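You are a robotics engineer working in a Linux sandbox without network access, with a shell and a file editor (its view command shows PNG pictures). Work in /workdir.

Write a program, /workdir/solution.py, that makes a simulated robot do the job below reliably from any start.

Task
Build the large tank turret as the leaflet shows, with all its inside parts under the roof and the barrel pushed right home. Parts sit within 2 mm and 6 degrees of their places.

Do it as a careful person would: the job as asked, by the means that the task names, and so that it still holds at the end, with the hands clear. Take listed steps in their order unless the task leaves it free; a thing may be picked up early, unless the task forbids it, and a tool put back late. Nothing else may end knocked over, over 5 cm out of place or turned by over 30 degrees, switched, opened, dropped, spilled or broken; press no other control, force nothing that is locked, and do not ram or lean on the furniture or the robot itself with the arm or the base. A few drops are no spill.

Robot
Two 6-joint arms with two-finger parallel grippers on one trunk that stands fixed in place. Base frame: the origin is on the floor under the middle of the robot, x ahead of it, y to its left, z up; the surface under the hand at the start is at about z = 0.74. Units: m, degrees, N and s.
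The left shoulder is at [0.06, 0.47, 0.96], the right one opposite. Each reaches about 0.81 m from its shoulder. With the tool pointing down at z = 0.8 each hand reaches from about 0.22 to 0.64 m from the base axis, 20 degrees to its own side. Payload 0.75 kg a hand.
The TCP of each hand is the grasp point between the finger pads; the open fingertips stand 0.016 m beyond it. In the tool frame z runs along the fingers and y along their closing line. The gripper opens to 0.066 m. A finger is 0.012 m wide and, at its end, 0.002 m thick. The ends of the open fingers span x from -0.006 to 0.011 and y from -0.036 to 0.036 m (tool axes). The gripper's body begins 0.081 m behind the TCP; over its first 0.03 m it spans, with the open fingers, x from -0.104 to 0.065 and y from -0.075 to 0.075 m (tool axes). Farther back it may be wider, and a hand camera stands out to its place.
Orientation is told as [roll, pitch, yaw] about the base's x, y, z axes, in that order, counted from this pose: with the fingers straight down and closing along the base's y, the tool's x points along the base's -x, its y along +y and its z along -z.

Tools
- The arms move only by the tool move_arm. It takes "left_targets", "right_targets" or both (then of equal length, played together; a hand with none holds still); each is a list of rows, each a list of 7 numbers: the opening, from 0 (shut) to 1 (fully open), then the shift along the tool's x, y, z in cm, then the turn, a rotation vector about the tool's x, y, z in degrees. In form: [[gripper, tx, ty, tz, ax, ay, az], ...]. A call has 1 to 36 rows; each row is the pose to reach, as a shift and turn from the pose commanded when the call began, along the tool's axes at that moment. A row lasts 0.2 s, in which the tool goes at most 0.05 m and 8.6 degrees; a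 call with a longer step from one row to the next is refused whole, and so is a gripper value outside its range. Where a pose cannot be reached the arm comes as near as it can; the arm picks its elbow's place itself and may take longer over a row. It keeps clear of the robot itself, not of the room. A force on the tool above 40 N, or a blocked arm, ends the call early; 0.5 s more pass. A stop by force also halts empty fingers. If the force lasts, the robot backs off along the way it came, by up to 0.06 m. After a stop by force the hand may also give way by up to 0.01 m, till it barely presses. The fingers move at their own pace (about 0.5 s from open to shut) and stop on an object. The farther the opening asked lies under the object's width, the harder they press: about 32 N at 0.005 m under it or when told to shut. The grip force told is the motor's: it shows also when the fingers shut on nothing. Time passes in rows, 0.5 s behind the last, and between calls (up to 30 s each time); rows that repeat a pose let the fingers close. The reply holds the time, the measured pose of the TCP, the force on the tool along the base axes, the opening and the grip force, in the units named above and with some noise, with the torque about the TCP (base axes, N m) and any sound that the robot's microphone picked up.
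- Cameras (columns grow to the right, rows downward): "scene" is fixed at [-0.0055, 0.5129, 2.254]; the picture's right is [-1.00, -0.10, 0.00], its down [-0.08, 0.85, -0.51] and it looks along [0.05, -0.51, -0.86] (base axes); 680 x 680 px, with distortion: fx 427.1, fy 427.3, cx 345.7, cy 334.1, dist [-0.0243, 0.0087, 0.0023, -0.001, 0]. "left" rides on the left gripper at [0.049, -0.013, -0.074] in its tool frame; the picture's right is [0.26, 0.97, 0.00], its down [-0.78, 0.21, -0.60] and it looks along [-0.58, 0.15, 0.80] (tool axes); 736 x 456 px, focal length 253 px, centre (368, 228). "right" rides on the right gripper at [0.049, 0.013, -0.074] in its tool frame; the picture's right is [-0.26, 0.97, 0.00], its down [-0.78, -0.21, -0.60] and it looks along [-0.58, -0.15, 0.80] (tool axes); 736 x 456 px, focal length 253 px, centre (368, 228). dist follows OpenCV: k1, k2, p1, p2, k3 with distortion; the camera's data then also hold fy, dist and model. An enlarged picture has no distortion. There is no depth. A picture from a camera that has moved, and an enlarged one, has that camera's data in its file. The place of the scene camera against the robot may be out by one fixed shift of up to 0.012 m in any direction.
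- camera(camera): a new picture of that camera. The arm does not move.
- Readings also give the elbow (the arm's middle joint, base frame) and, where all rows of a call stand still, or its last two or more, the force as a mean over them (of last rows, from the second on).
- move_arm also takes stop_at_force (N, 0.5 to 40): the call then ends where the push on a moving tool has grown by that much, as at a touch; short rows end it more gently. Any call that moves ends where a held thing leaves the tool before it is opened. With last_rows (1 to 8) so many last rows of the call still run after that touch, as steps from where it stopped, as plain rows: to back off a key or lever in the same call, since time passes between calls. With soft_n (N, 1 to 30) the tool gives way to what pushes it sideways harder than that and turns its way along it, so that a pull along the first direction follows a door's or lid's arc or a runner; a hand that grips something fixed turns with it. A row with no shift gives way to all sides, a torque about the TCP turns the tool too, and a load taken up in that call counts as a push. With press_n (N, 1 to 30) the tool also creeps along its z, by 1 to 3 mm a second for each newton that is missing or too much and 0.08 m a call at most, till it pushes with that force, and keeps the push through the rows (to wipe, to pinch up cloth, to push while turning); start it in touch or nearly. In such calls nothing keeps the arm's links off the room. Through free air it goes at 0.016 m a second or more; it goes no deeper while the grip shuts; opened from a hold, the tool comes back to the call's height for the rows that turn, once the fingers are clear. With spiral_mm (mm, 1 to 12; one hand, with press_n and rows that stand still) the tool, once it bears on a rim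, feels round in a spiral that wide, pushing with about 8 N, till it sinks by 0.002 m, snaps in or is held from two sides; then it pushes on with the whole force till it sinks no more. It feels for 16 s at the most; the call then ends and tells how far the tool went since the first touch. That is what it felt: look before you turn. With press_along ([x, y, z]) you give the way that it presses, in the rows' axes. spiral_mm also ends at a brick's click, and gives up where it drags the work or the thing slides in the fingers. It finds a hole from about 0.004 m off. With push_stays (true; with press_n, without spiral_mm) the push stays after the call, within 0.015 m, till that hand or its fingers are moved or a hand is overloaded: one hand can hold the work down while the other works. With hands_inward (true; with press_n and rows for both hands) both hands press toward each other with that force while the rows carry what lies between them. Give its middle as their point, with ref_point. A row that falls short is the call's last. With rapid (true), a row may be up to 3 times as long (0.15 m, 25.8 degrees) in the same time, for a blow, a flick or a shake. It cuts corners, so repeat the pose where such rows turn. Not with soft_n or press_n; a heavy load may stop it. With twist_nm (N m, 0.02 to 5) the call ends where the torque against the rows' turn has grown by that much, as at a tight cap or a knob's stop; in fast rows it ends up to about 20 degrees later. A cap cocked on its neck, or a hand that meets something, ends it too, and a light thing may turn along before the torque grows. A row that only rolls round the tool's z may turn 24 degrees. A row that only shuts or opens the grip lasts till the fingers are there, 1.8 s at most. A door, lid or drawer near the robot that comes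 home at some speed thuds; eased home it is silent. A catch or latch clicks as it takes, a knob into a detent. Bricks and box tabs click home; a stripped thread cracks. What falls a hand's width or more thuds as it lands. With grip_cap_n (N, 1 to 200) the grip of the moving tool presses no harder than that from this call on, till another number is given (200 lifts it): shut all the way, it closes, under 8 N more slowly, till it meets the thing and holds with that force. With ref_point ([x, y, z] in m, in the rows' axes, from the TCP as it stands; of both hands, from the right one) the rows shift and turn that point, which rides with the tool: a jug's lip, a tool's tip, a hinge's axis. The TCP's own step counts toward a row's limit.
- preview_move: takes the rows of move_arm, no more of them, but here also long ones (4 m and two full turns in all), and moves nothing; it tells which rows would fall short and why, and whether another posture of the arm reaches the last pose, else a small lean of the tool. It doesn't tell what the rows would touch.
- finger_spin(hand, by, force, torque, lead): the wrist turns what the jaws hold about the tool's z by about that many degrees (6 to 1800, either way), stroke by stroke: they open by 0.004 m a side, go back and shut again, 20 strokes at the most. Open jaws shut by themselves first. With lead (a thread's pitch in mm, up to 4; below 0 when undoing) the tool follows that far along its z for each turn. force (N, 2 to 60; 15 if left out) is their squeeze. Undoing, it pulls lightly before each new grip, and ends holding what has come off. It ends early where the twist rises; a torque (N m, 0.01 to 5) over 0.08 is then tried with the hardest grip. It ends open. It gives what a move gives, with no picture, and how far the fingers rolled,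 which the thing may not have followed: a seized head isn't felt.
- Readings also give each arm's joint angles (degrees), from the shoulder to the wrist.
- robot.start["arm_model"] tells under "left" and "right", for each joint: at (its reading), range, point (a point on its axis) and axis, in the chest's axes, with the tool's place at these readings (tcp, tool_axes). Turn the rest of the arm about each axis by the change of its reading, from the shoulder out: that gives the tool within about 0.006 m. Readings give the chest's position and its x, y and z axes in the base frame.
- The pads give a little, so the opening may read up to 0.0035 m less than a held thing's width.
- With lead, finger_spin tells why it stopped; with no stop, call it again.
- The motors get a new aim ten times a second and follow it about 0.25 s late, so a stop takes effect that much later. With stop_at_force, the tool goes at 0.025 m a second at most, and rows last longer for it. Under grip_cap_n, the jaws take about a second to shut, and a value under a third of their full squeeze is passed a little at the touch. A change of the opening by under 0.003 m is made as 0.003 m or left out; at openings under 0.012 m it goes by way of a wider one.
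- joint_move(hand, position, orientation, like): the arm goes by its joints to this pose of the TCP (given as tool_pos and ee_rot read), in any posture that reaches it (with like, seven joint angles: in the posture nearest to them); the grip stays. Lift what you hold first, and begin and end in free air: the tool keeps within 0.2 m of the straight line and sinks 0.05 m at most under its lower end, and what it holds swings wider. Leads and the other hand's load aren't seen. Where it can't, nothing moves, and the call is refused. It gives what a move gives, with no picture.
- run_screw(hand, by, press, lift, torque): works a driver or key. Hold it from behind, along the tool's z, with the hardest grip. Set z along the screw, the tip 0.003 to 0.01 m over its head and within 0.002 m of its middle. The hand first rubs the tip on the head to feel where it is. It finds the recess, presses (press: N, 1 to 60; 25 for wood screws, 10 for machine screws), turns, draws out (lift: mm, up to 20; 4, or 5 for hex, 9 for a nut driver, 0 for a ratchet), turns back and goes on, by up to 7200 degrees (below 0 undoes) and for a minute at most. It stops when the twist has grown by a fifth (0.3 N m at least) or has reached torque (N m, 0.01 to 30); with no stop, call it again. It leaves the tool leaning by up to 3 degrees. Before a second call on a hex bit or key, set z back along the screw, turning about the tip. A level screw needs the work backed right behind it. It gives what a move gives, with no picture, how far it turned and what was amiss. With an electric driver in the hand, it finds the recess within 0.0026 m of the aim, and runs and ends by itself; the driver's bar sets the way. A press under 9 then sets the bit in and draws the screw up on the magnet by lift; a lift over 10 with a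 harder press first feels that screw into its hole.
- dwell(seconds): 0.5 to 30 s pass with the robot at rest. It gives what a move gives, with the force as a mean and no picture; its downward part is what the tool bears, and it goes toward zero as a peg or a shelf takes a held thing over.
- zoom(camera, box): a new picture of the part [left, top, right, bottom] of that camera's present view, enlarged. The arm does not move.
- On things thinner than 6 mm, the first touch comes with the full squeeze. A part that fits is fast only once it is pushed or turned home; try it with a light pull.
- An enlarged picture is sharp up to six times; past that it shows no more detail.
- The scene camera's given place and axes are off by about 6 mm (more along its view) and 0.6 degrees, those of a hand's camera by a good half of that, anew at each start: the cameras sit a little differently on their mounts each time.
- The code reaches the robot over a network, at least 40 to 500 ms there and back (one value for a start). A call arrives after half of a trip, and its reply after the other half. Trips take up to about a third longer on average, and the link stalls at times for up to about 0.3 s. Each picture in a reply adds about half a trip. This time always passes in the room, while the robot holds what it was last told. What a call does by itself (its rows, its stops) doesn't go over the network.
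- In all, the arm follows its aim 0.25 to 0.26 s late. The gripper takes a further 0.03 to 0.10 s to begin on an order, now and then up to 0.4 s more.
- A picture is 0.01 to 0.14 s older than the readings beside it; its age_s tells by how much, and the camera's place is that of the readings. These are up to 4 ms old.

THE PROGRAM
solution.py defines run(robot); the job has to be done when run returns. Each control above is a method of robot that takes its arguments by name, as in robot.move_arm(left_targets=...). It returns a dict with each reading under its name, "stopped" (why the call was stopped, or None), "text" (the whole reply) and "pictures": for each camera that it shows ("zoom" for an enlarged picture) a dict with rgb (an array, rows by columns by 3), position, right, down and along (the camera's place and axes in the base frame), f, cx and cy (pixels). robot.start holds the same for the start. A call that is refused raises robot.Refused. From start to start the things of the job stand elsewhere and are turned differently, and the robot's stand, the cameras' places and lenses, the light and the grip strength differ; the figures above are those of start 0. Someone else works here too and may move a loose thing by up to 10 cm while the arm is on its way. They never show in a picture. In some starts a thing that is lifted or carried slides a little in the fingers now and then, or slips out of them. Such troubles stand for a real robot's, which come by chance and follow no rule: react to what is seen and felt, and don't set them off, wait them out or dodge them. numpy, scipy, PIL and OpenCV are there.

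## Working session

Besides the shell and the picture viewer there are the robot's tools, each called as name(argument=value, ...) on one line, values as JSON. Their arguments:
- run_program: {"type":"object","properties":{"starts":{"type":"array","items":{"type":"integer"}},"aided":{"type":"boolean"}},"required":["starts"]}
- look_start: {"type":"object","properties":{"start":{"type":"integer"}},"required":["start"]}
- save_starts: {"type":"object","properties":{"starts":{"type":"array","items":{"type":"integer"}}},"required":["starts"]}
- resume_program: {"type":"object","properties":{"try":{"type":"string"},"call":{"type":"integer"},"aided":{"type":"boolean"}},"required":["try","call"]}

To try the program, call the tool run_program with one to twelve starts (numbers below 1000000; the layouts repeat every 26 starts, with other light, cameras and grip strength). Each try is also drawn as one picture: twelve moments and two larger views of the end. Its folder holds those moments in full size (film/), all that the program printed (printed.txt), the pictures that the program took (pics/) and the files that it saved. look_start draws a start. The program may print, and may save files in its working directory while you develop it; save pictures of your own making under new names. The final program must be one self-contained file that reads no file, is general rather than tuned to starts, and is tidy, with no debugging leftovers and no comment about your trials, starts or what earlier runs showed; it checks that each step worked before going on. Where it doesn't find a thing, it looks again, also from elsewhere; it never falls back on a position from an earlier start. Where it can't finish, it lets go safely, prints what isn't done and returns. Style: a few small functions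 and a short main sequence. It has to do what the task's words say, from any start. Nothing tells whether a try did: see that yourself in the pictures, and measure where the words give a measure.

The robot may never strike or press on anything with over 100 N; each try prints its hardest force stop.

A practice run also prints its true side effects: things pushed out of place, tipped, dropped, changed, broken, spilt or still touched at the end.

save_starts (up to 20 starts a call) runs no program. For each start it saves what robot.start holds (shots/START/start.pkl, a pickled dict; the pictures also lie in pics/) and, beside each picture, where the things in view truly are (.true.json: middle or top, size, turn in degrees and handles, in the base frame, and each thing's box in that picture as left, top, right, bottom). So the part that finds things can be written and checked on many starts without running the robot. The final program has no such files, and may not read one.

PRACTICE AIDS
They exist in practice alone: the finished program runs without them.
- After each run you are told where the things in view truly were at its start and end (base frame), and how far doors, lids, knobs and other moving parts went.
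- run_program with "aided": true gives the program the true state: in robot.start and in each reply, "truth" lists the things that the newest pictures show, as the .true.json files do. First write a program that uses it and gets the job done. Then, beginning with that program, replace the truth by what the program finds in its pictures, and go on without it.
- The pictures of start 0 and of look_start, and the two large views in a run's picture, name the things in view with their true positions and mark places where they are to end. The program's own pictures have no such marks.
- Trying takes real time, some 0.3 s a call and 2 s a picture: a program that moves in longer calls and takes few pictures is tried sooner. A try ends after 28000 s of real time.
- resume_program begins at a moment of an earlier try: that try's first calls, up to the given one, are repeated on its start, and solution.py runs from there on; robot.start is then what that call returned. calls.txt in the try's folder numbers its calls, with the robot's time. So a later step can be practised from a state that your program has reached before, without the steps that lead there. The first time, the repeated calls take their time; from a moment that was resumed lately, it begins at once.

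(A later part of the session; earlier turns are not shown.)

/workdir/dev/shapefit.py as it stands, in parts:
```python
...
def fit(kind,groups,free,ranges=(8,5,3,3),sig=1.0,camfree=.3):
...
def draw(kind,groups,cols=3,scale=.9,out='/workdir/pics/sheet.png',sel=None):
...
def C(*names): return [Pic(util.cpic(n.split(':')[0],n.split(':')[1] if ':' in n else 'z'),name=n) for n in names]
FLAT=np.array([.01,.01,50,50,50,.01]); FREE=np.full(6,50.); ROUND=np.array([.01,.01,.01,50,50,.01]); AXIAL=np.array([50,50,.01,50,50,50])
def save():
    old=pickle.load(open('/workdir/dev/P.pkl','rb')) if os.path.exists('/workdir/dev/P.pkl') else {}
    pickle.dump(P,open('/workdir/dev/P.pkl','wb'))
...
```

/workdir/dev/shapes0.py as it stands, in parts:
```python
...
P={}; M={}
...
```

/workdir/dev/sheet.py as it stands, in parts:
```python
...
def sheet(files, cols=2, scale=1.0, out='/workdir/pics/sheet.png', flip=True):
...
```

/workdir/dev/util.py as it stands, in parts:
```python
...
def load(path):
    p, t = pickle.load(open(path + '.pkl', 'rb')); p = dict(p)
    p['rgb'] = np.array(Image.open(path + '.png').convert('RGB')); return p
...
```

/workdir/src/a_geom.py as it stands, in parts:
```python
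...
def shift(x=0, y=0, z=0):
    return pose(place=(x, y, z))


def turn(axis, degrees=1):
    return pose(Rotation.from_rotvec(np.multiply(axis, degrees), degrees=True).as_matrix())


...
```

View /workdir/pics/sheet.png

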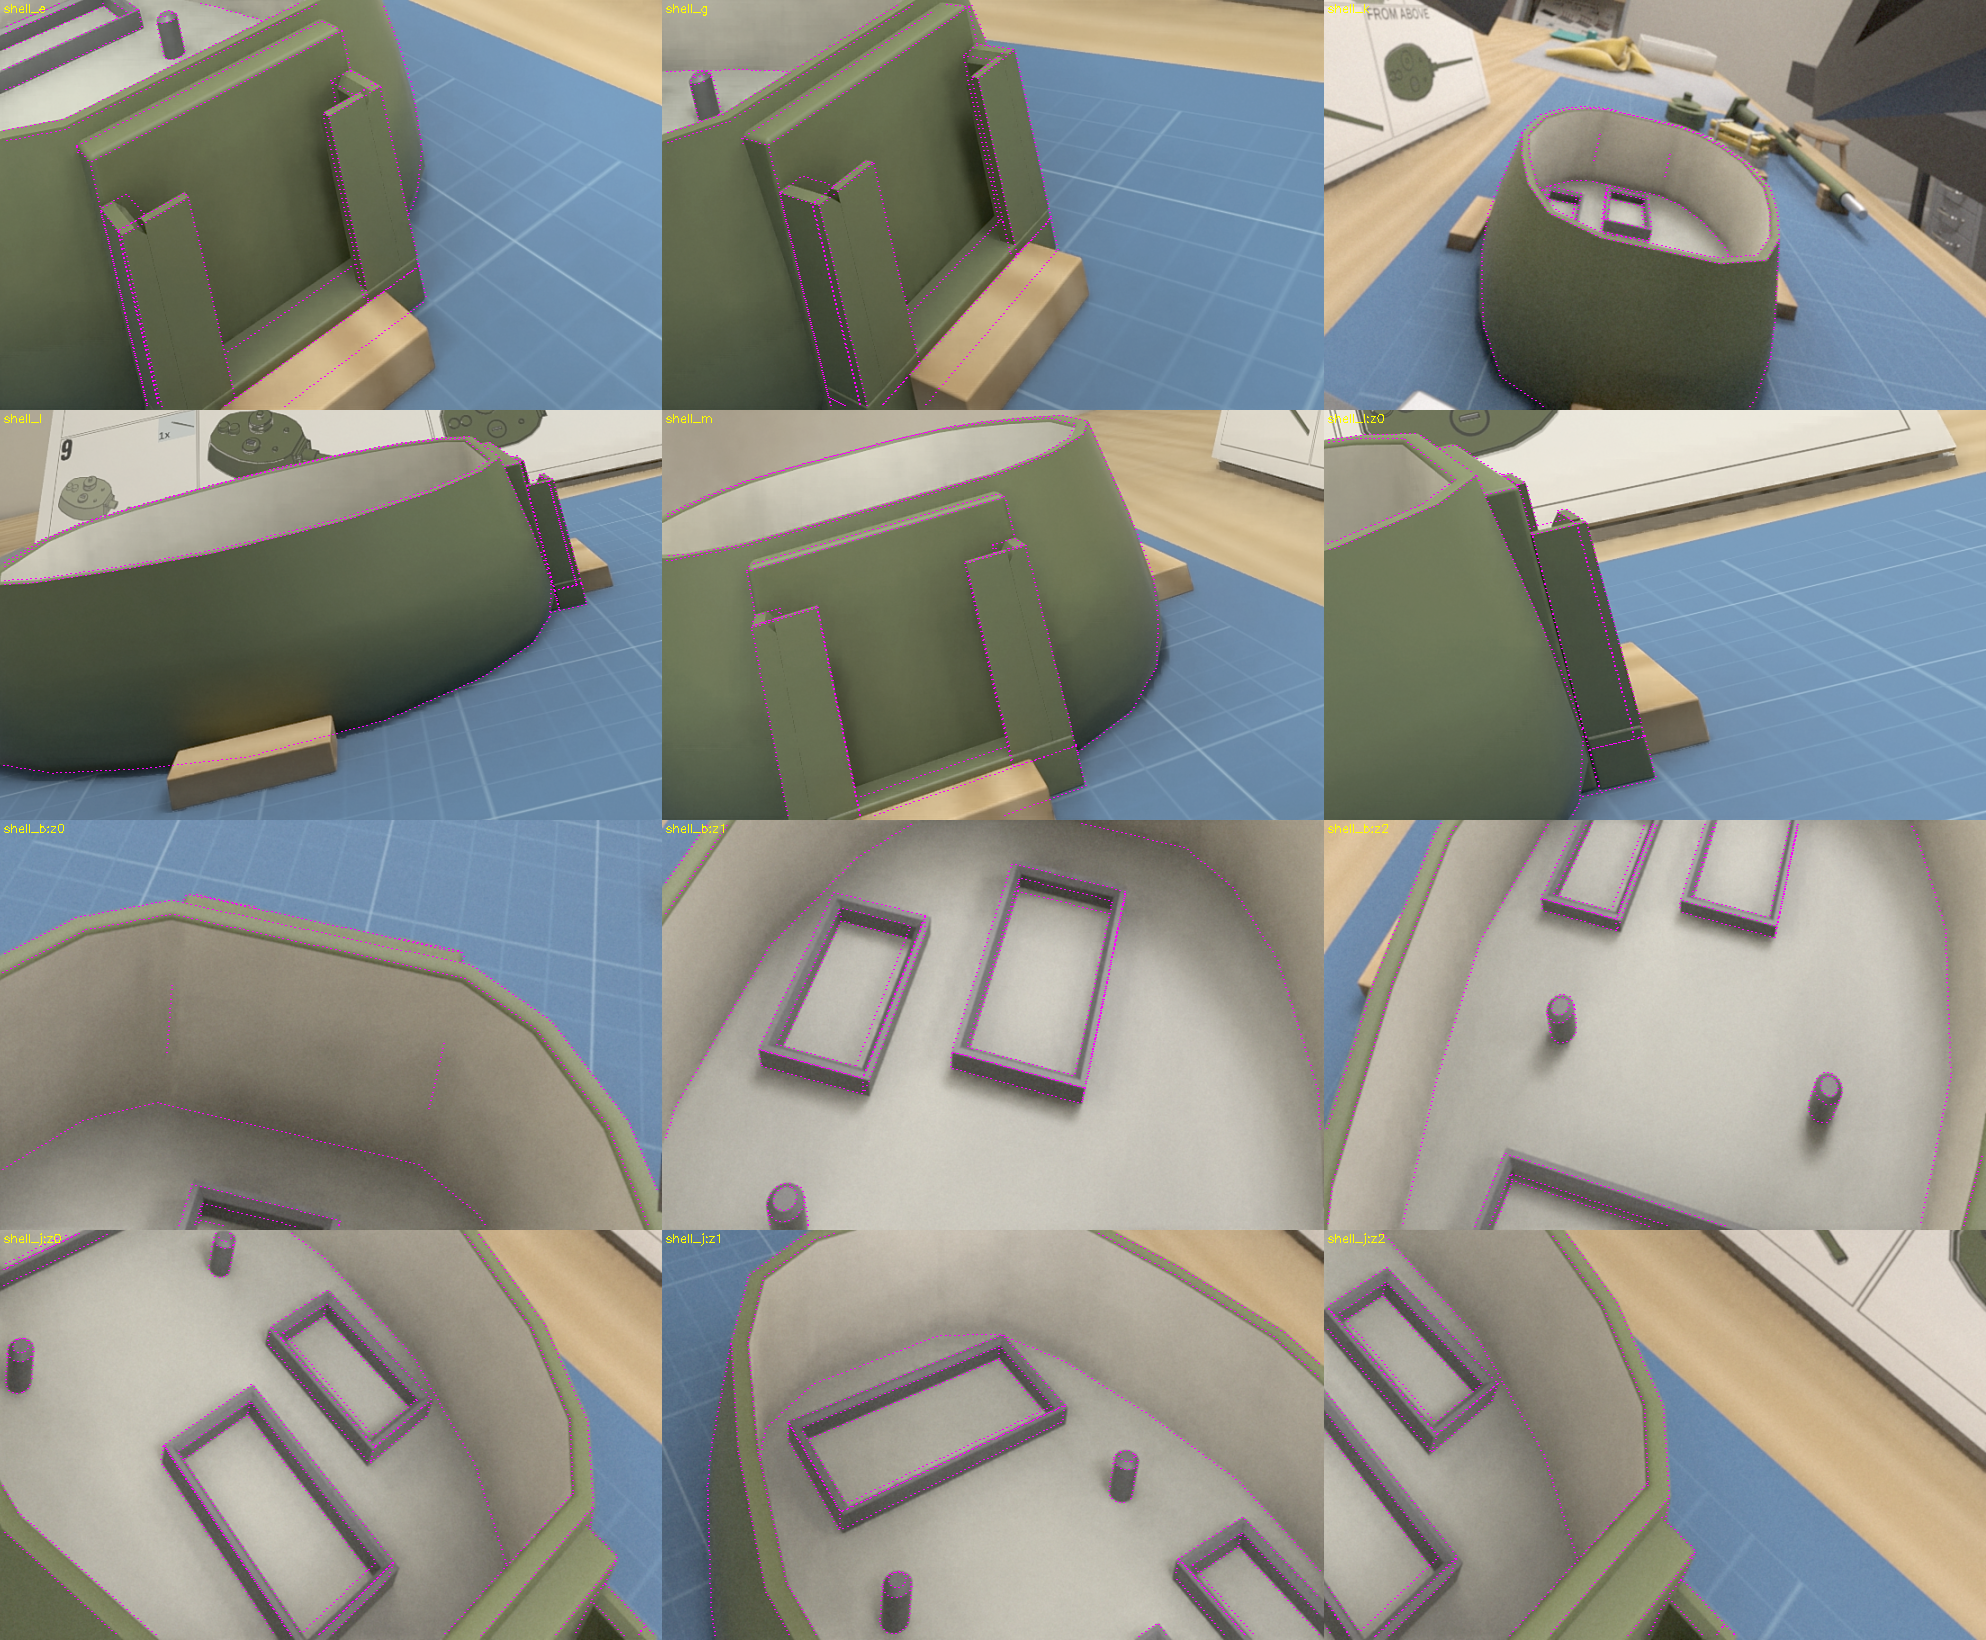

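```bash
cd /workdir; cat > /tmp/a.py <<'E'
exec(open('/workdir/dev/shapefit.py').read())
p=P['shell']; p.update(fl=4,h=50,ra=13.3,rb=28.3,da=15.3,db=8.3,ba=20.3,bb=10.3,ft=2,fc=1.6,fd=1.6,fh=10)
G=[[shift(55.5,54.5,0)@turn(Z,-90),C('shell_a','shell_b','shell_c','shell_i','shell_j',*[f'shell_{a}:z{k}' for a in 'bcij' for k in range(3)]),np.array([.01,.01,50,50,50,.01])]]
fit('shell',G,'ft fc fd fh rx dx dy bx px py t'.split(),(5,4,3))
def at(x,y,yaw,z=0): return shift(x-435,y-50,z)@turn(Z,yaw)
GG={}
def go(kind,G,fixed=(),pre=(25,15,10)):
    fit(kind,G,[],pre); fit(kind,G,[k for k in P[kind] if k not in fixed],(14,10,7,5,3)); GG[kind]=G
    draw(kind,G,out='/tmp/%s.png'%kind,scale=.85)
go('radio',[[at(383,256,171),C('radio_0','radio_1','radio_2'),FLAT]])
go('rack',[[at(382,-132,47),C('rack_0','rack_1','rack_2'),FLAT]])
go('breech',[[at(550,249,-17)@shift(-3),C('breech_0','breech_1','breech_2','breech_a','breech_b'),FLAT]])
go('seat',[[at(358,422,0),C('seat_0','seat_1','seat_2'),ROUND]],('b','bc'))
pickle.dump({k:[g[0] for g in G] for k,G in GG.items()},open('/tmp/poses1.pkl','wb'))
Image.fromarray(np.vstack([np.array(Image.open('/tmp/%s.png'%k)) for k in GG])).save('pics/sheet.png')
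save()
E
time python /tmp/a.py
```

```text
shell ft=1.71 fc=1.64 fd=2.31 fh=10.73 rx=-54.38 dx=28.11 dy=36.36 bx=41.44 px=-14.05 py=30.18 t=3.33
  pose [55.57 54.48  0.02] [  0.09   0.08 -89.96]
  pose [-52.31 206.88   0.1 ] [ -0.01  -0.03 171.33]
radio a=15.04 b=8.01 h=27.13 la=12.09 lb=5.09 kx=7.53 kr=2.40 kh=27.49
  pose [-52.35 206.83   0.11] [ -0.04   0.01 171.29]
  pose [ -53.56 -182.04    0.05] [-0.05 -0.04 47.09]
rack a=13.09 b=28.16 h=10.03 r=4.08 sx=8.62 z1=15.02 z2=24.56 l=28.15 ty=16.52 tw=-0.01 th=29.88 ta=12.84 c=1.04
  pose [ -53.18 -182.23    0.07] [-0.01 -0.08 47.14]
  pose [113.52 200.8    0.02] [  0.02  -0.15 -16.9 ]
breech a=19.96 b=10.11 h=18.77 x0=-33.95 x1=-4.98 w=11.91 z0=12.59 z1=37.14 tx=39.19 tr=7.97 tz=25.84 px0=-38.00 px1=-11.85 pw=6.93
  pose [113.68 200.86   0.06] [  0.01  -0.17 -16.96]
  pose [-77.4  373.27  -0.01] [ 0.01 -0.01 -0.  ]
seat r=11.06 s=7.96 z=17.46 h=26.09 c=1.78 cz=1.87 lc=-1.66
  pose [-77.29 373.27  -0.  ] [ 0.01 -0.02 -0.  ]
real	0m6.631s
user	0m8.482s
sys	0m0.156s
```

View /workdir/pics/sheet.png

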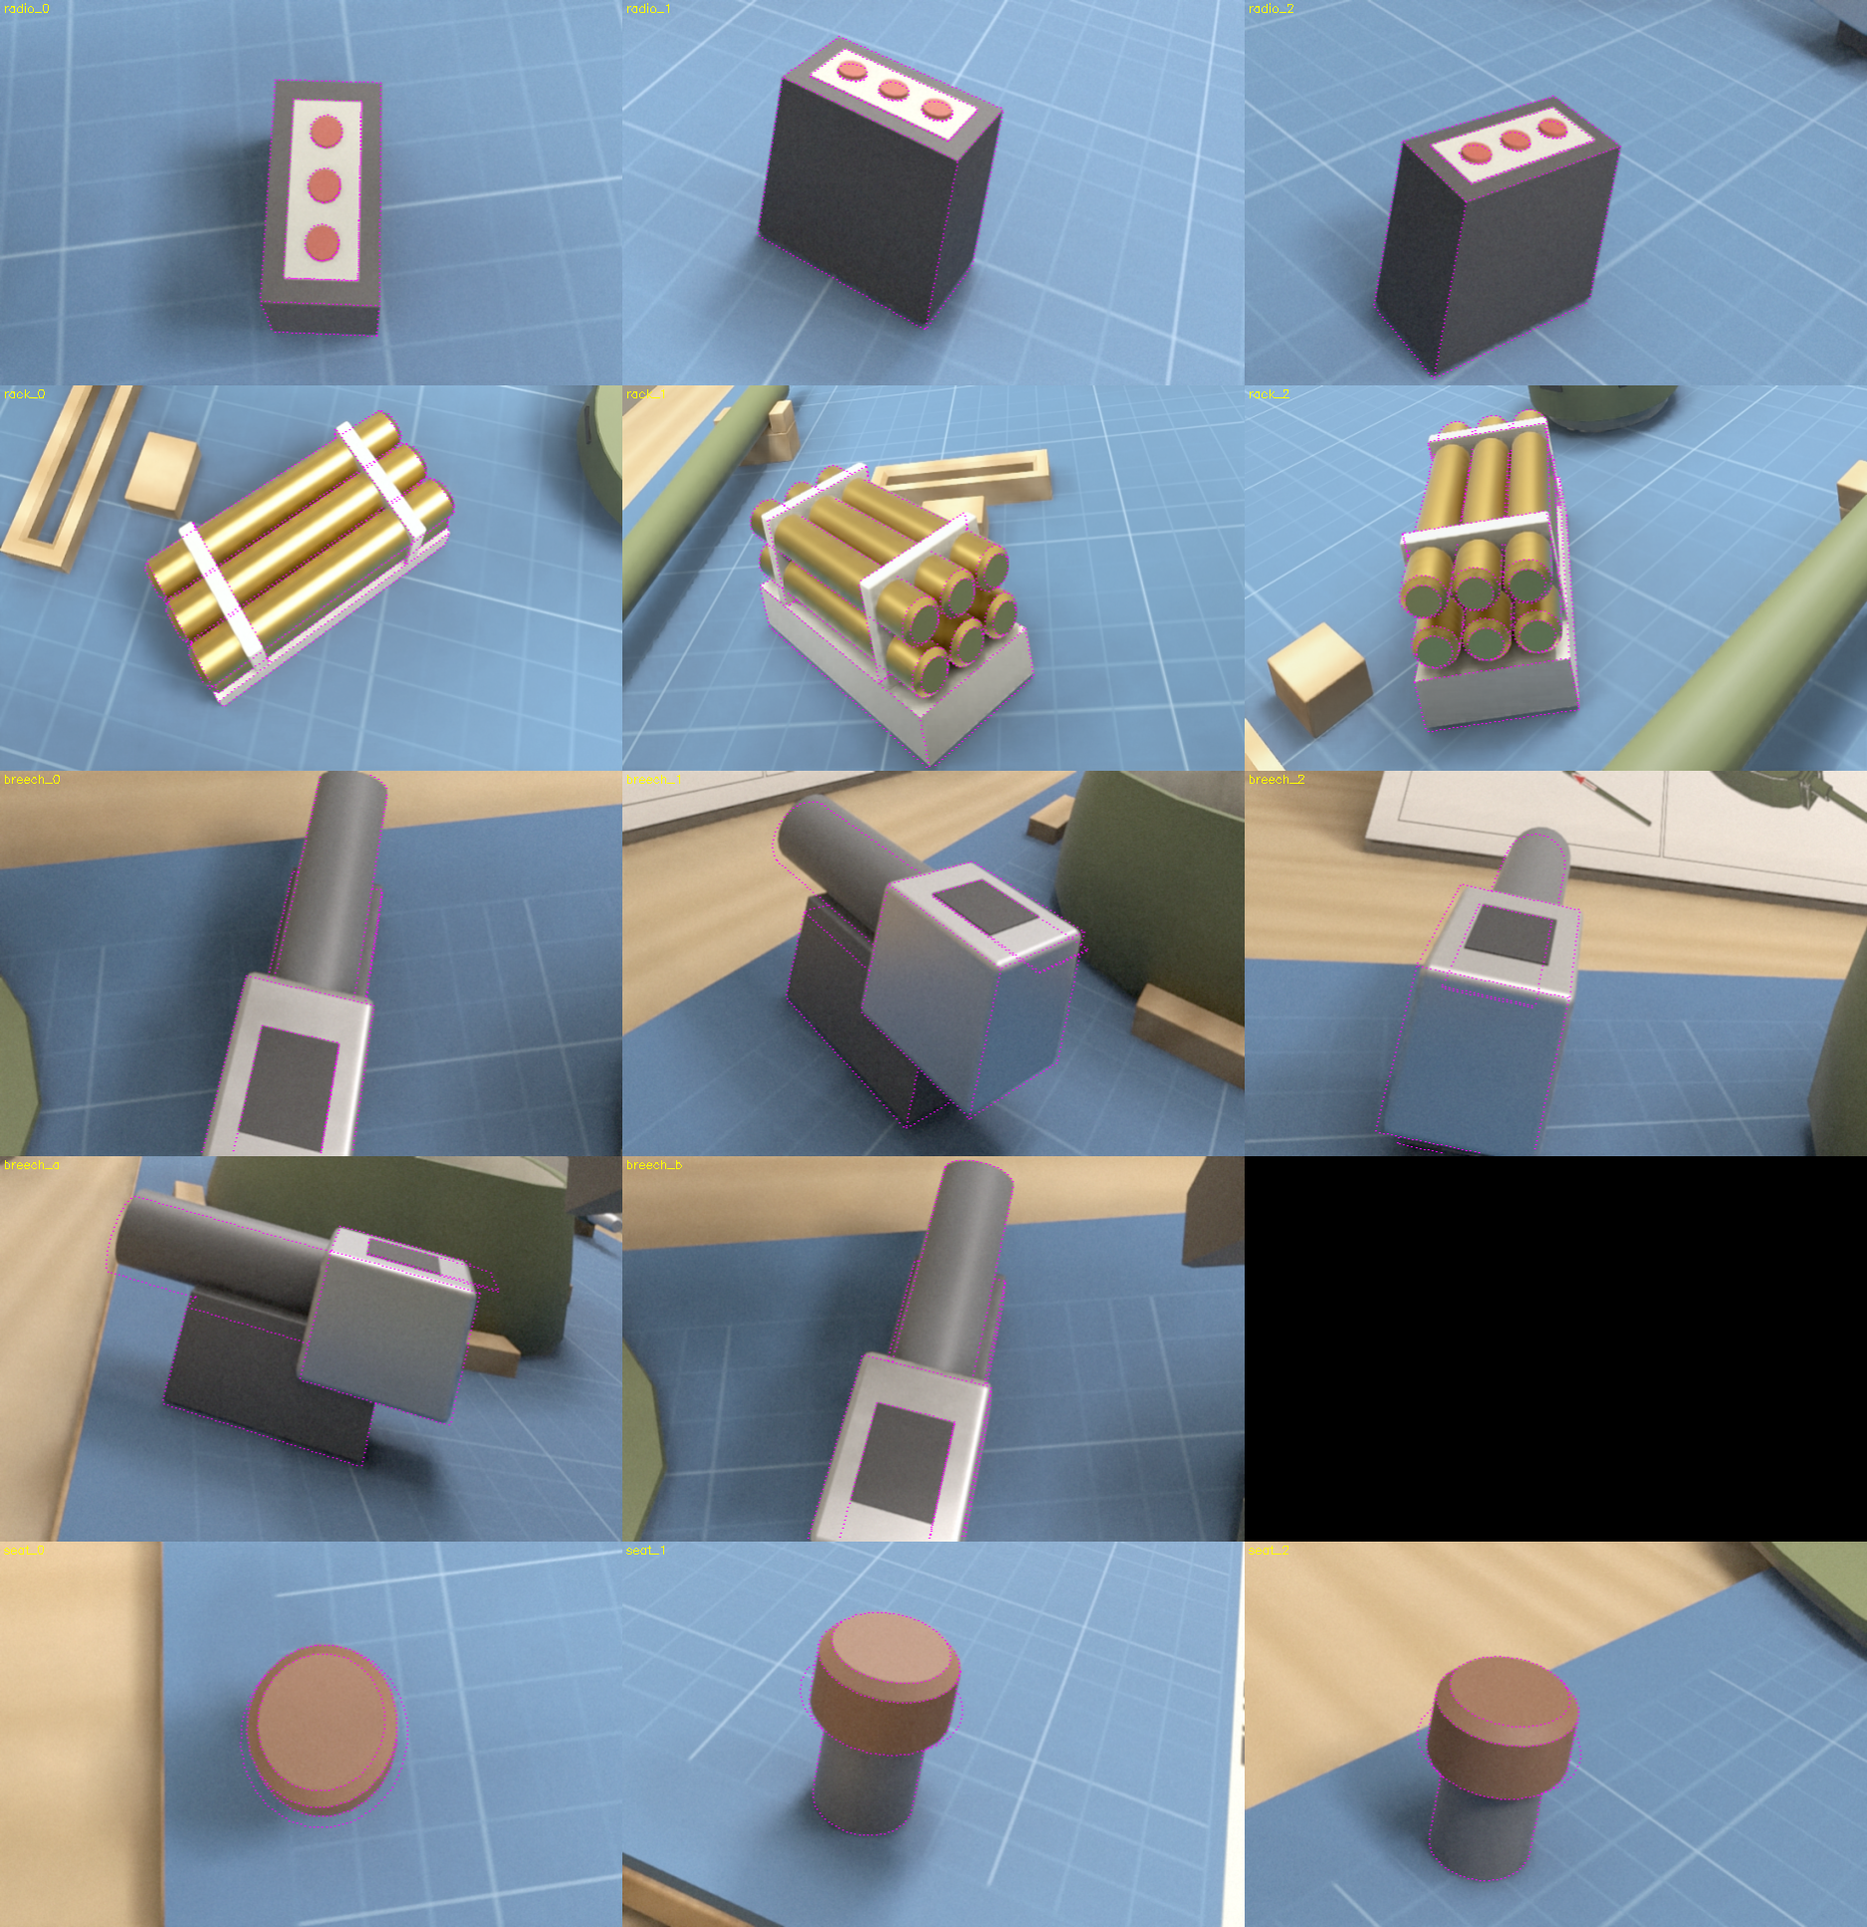

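```bash
cd /workdir; cat > /tmp/a.py <<'E'
exec(open('/workdir/dev/shapefit.py').read())
def at(x,y,yaw,z=0): return shift(x-435,y-50,z)@turn(Z,yaw)
old=pickle.load(open('/tmp/poses1.pkl','rb'))
GG={}
def go(kind,G,fixed=(),pre=(25,15,10),rg=(10,7,5,3)):
    if pre: fit(kind,G,[],pre)
    fit(kind,G,[k for k in P[kind] if k not in fixed],rg); GG[kind]=G
    draw(kind,G,out='/tmp/%s.png'%kind,scale=.85)
P['rack'].update(ty=18,tw=1.2); P['breech'].update(px0=-27.5,tz=28.5,tx=38,h=21,z0=13); P['seat'].update(z=14,lc=1.8)
go('rack',[[old['rack'][0],C('rack_0','rack_1','rack_2'),FLAT]],pre=())
go('breech',[[old['breech'][0],C('breech_1','breech_a','breech_b'),FLAT]],pre=())
go('seat',[[old['seat'][0],C('seat_1','seat_2'),ROUND],[at(263,337,180,2)@turn(Y,-100)@shift(z=-13),C('seatb_1'),AXIAL]][:1],('b','bc','z'),pre=())
go('cupola',[[at(424,-209,96,4),C('cupola_0','cupola_1','cupola_2'),FLAT]],('s',))
go('wide',[[at(407,-328,0,4),C('wide_0','wide_1','wide_2'),ROUND]],('s',))
Image.fromarray(np.vstack([np.array(Image.open('/tmp/%s.png'%k)) for k in GG])).save('pics/sheet.png')
old.update({k:[g[0] for g in G] for k,G in GG.items()}); pickle.dump(old,open('/tmp/poses1.pkl','wb'))
save()
E
time python /tmp/a.py
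```

```text
rack a=13.09 b=28.17 h=10.01 r=4.08 sx=8.62 z1=15.00 z2=24.55 l=28.15 ty=18.07 tw=1.54 th=29.86 ta=12.89 c=1.04
  pose [ -53.18 -182.21    0.08] [ 0.02 -0.11 47.15]
breech a=19.96 b=9.97 h=21.74 x0=-33.71 x1=-4.89 w=11.79 z0=12.58 z1=37.19 tx=37.80 tr=8.01 tz=28.05 px0=-28.22 px1=-12.17 pw=6.97
  pose [113.86 200.83   0.07] [  0.02  -0.16 -17.09]
seat r=11.01 s=7.97 h=26.06 c=1.76 cz=1.90 lc=1.75
  pose [-77.32 373.26   0.01] [ 0.01 -0.02 -0.  ]
  pose [ -11.57 -259.62    4.13] [-0.06 -0.04 96.01]
cupola r=23.13 i=15.02 ic=16.29 icz=0.90 h=17.61 sr=18.30? sb=17.30? sz=10.87 sw=4.05 st=-0.00 so=23.45 oc=0.01
  pose [ -10.92 -259.38    4.16] [-0.07 -0.07 95.71]
  pose [ -28.31 -378.49    4.06] [-0.01 -0.05 -0.  ]
wide r=21.23 t=1.92 t2=5.52 k=6.55 h=17.06 kc=1.52 kz=1.54 sr=14.80? sb=13.80? b0=11.87 b1=13.86
  pose [ -27.99 -378.89    4.08] [-0.01 -0.07 -0.  ]
real	0m4.294s
user	0m4.827s
sys	0m0.092s
```

View /workdir/pics/sheet.png

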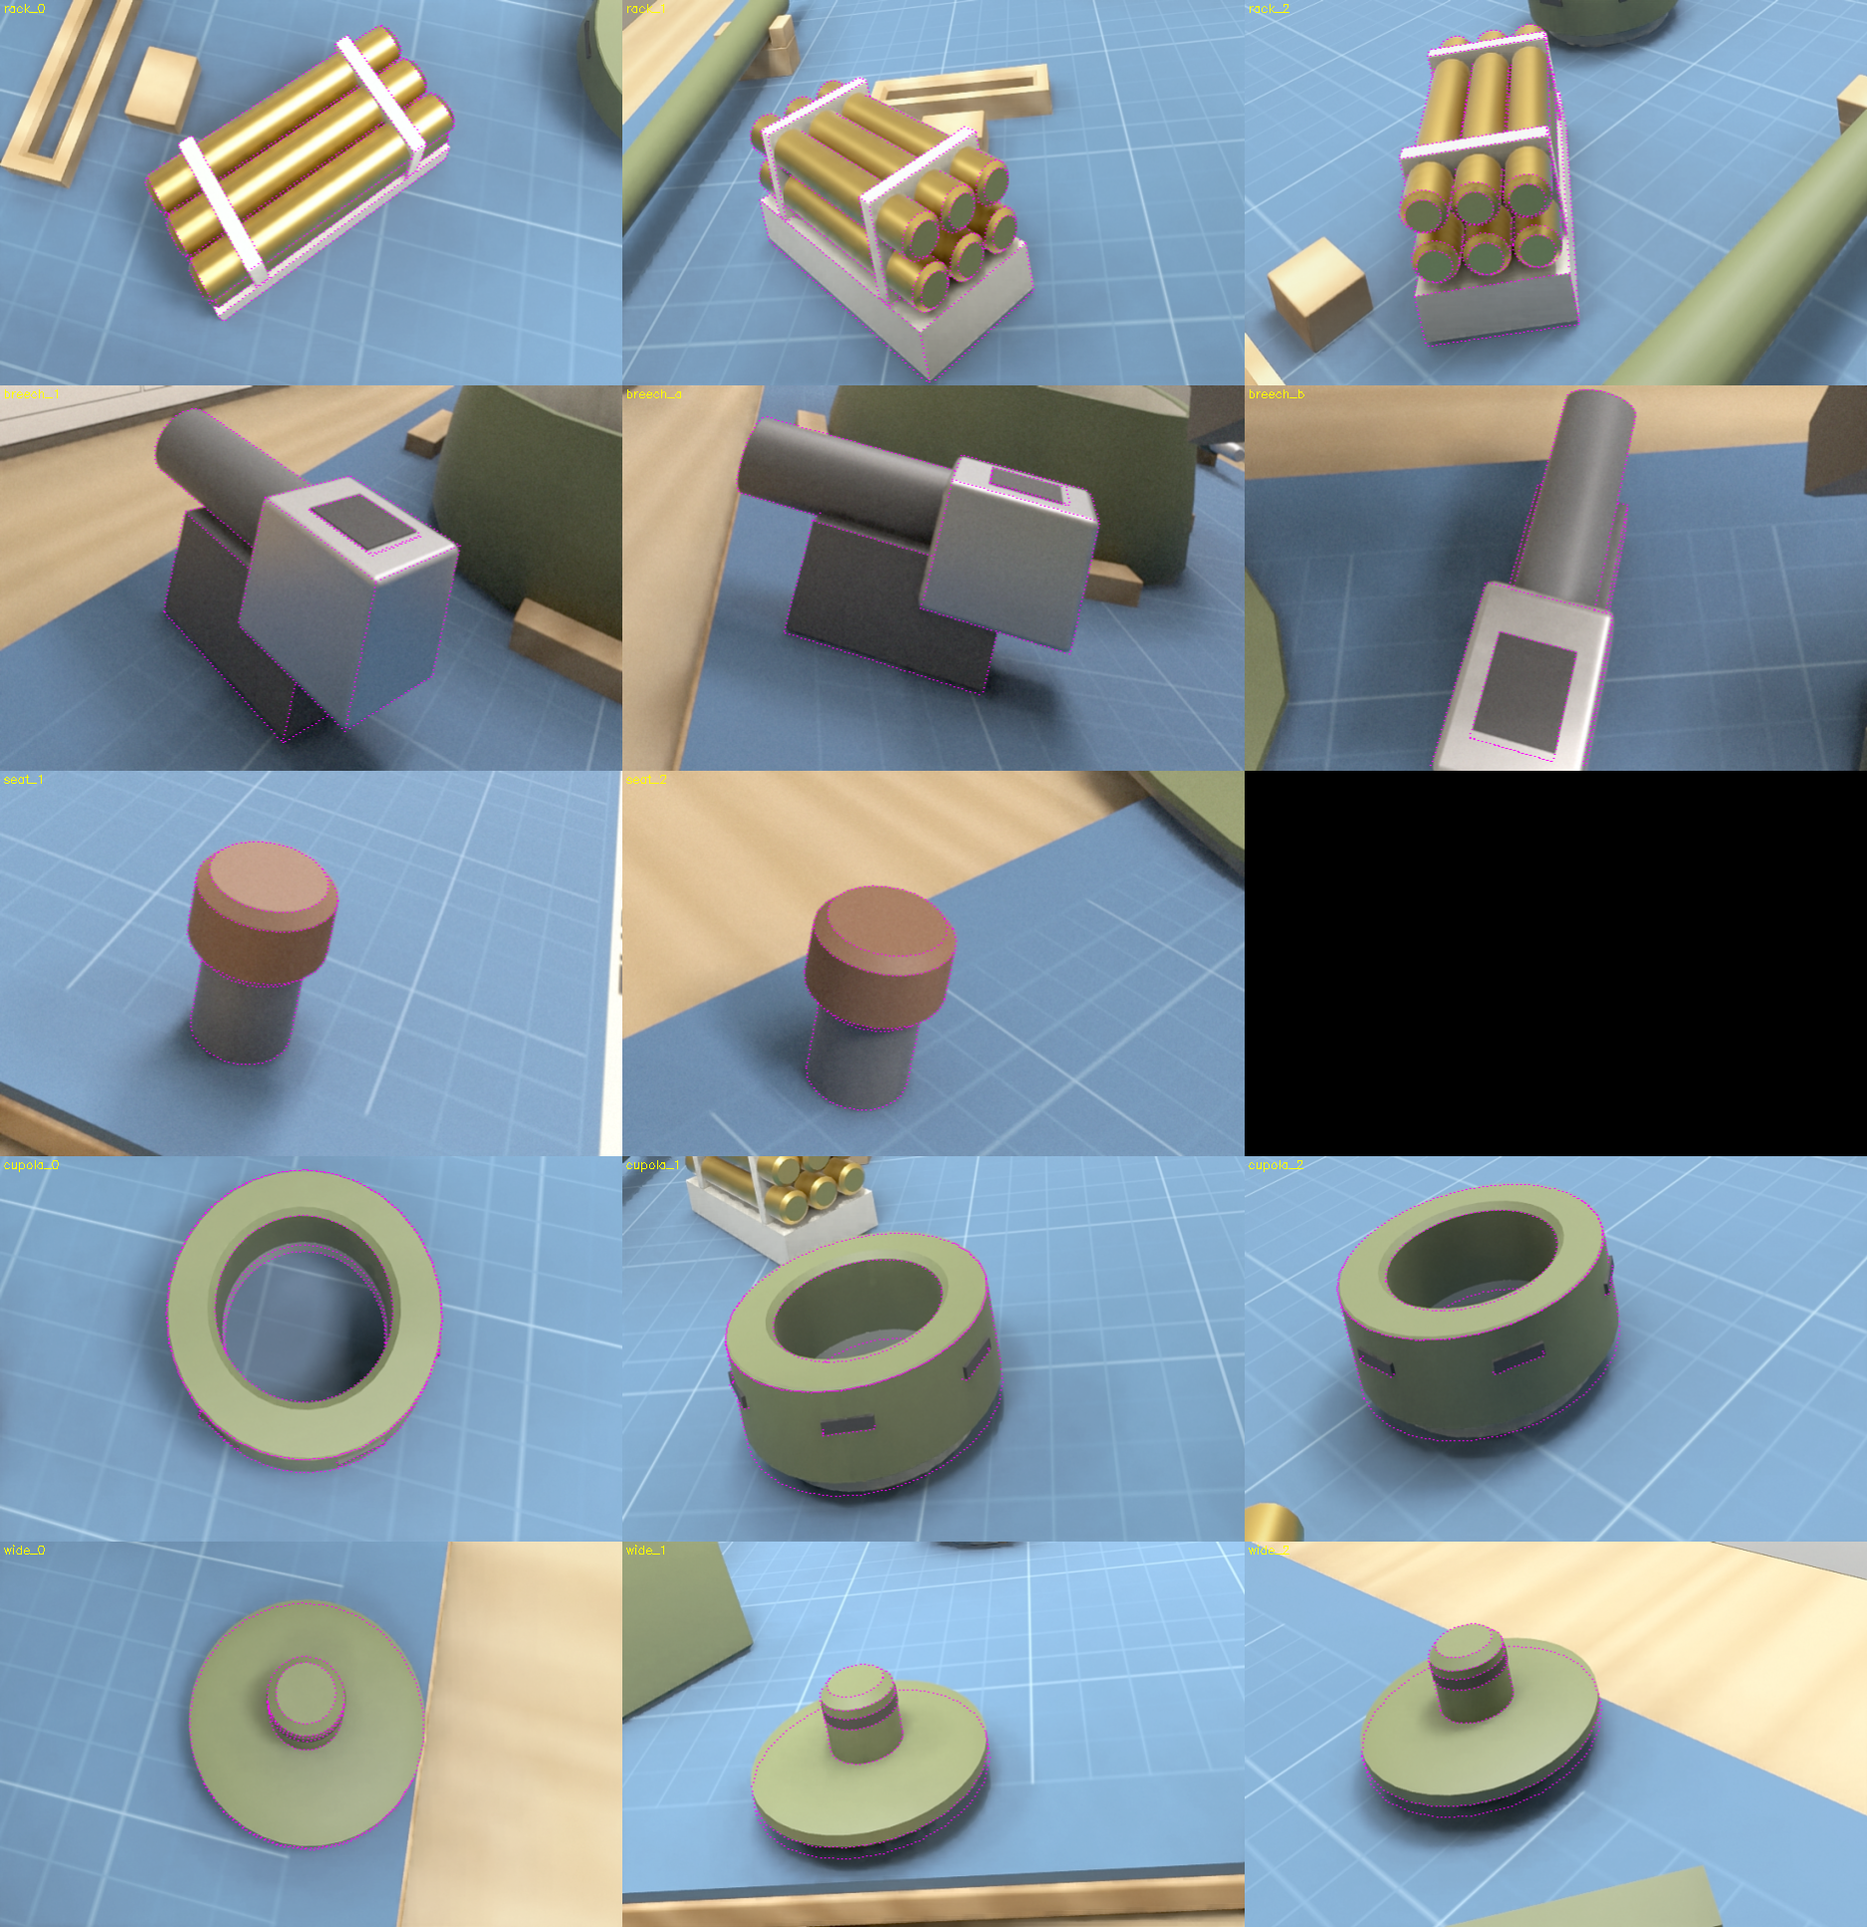

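```bash
cd /workdir; cat > /tmp/a.py <<'E'
exec(open('/workdir/dev/shapefit.py').read())
def at(x,y,yaw,z=0): return shift(x-435,y-50,z)@turn(Z,yaw)
old=pickle.load(open('/tmp/poses1.pkl','rb'))
GG={}
def go(kind,G,fixed=(),pre=(25,15,10),rg=(10,7,5,3)):
    if pre: fit(kind,G,[],pre)
    fit(kind,G,[k for k in P[kind] if k not in fixed],rg); GG[kind]=G
    draw(kind,G,out='/tmp/%s.png'%kind,scale=.85)
def held(n,name,dz):
    tr=pickle.load(open('runs/010_start10/%s.pkl'%n,'rb'))[1]
    th=tr['things'] if isinstance(tr,dict) else tr
    t=max([t for t in th if name in t['name']],key=lambda t:t['centre'][2]); print(t)
    return at(t['centre'][0]*1e3,t['centre'][1]*1e3,t['yaw'],t['centre'][2]*1e3-748-dz)
P['cupola'].update(s=6,h=16,sz=10,st=1.2,oc=.6,r=23,icz=1.4,ic=16.4); P['wide'].update(s=6,h=15,t=2,t2=3.5,b0=9.9,b1=11.9,r=21)
P['small'].update(s=6,h=13,t=2,t2=3)
go('cupola',[[at(424,-209.4,96,6),C('cupola_0','cupola_1','cupola_2'),FLAT],[held('hcupola_0','turret cupola',5),C('hcupola_0'),FREE],[held('hcupola_1','turret cupola',5),C('hcupola_1'),FREE]],('s',),pre=(30,20,12,8))
go('wide',[[at(407,-328.8,0,6),C('wide_0','wide_1','wide_2'),ROUND],[held('hwide_0','wide',4.5),C('hwide_0'),AXIAL],[held('hwide_1','wide',4.5),C('hwide_1'),AXIAL]],('s',),pre=(30,20,12,8))
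go('small',[[at(276,-274,0,6)@turn(Y,-27)@turn(Z,-155+180-15)@shift(z=-3.5),C('small_0','small_1'),FREE]],('s',),pre=(40,30,20,12,8))
Image.fromarray(np.vstack([np.array(Image.open('/tmp/%s.png'%k)) for k in GG])).save('pics/sheet.png')
old.update({k:[g[0] for g in G] for k,G in GG.items()}); pickle.dump(old,open('/tmp/poses1.pkl','wb'))
save()
E
time python /tmp/a.py
```

```text
{'name': 'turret cupola', 'centre': [0.366, -0.023, 0.897], 'size': [0.046, 0.046, 0.022], 'yaw': 96.0, 'tilt': 2, 'foot_top_z': [0.885, 0.909]}
{'name': 'turret cupola', 'centre': [0.377, -0.009, 0.911], 'size': [0.046, 0.046, 0.022], 'yaw': 172.0, 'tilt': 50, 'foot_top_z': [0.885, 0.937]}
  pose [ -11.11 -259.48    6.14] [-0.04 -0.04 95.75]
  pose [-69.46 -72.21 145.08] [ 1.45 -3.21 95.87]
  pose [-57.65 -62.39 158.17] [ -0.73   0.52 171.04]
cupola r=23.15 i=15.03 ic=16.26 icz=1.23 h=15.95 sr=16.96? sb=18.00 sz=9.92 sw=4.04 st=1.03 so=23.45 oc=0.29
  pose [ -10.95 -259.4     6.16] [-0.03 -0.07 95.73]
  pose [-69.32 -73.22 145.09] [ 1.58 -2.9  96.27]
  pose [-57.73 -62.54 158.25] [ -0.9    0.34 170.27]
{'name': 'wide cupola hatch', 'centre': [0.371, -0.023, 0.9], 'size': [0.042, 0.042, 0.021], 'yaw': -10.0, 'tilt': 2, 'foot_top_z': [0.889, 0.911]}
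{'name': 'wide cupola hatch', 'centre': [0.376, -0.01, 0.916], 'size': [0.042, 0.042, 0.021], 'yaw': 62.0, 'tilt': 50, 'foot_top_z': [0.89, 0.941]}
  pose [ -28.24 -378.94    6.06] [ 0.02 -0.03  0.  ]
  pose [-64.33 -77.73 147.72] [ -4.41  -0.06 -10.  ]
  pose [-57.33 -66.06 163.3 ] [-2.42 -0.27 62.03]
wide r=21.22 t=2.03 t2=3.60 k=6.55 h=15.13 kc=1.52 kz=1.54 sr=15.18? sb=13.64 b0=9.95 b1=11.93
  pose [ -28.02 -378.89    6.06] [ 0.02 -0.03 -0.  ]
  pose [-64.7  -76.33 147.85] [ -3.99  -0.04 -10.01]
  pose [-57.06 -66.49 163.09] [-2.05 -1.23 62.06]
  pose [-158.6  -324.82    3.3 ] [ -6.97 -25.44  17.71]
small r=17.11 t=2.03 c=1.02 t2=3.08 a=9.54 b=2.53 h=12.60 sr=12.86? sb=12.20
  pose [-158.46 -324.63    2.83] [ -8.25 -25.58  18.89]
real	0m4.004s
user	0m4.772s
sys	0m0.076s
```

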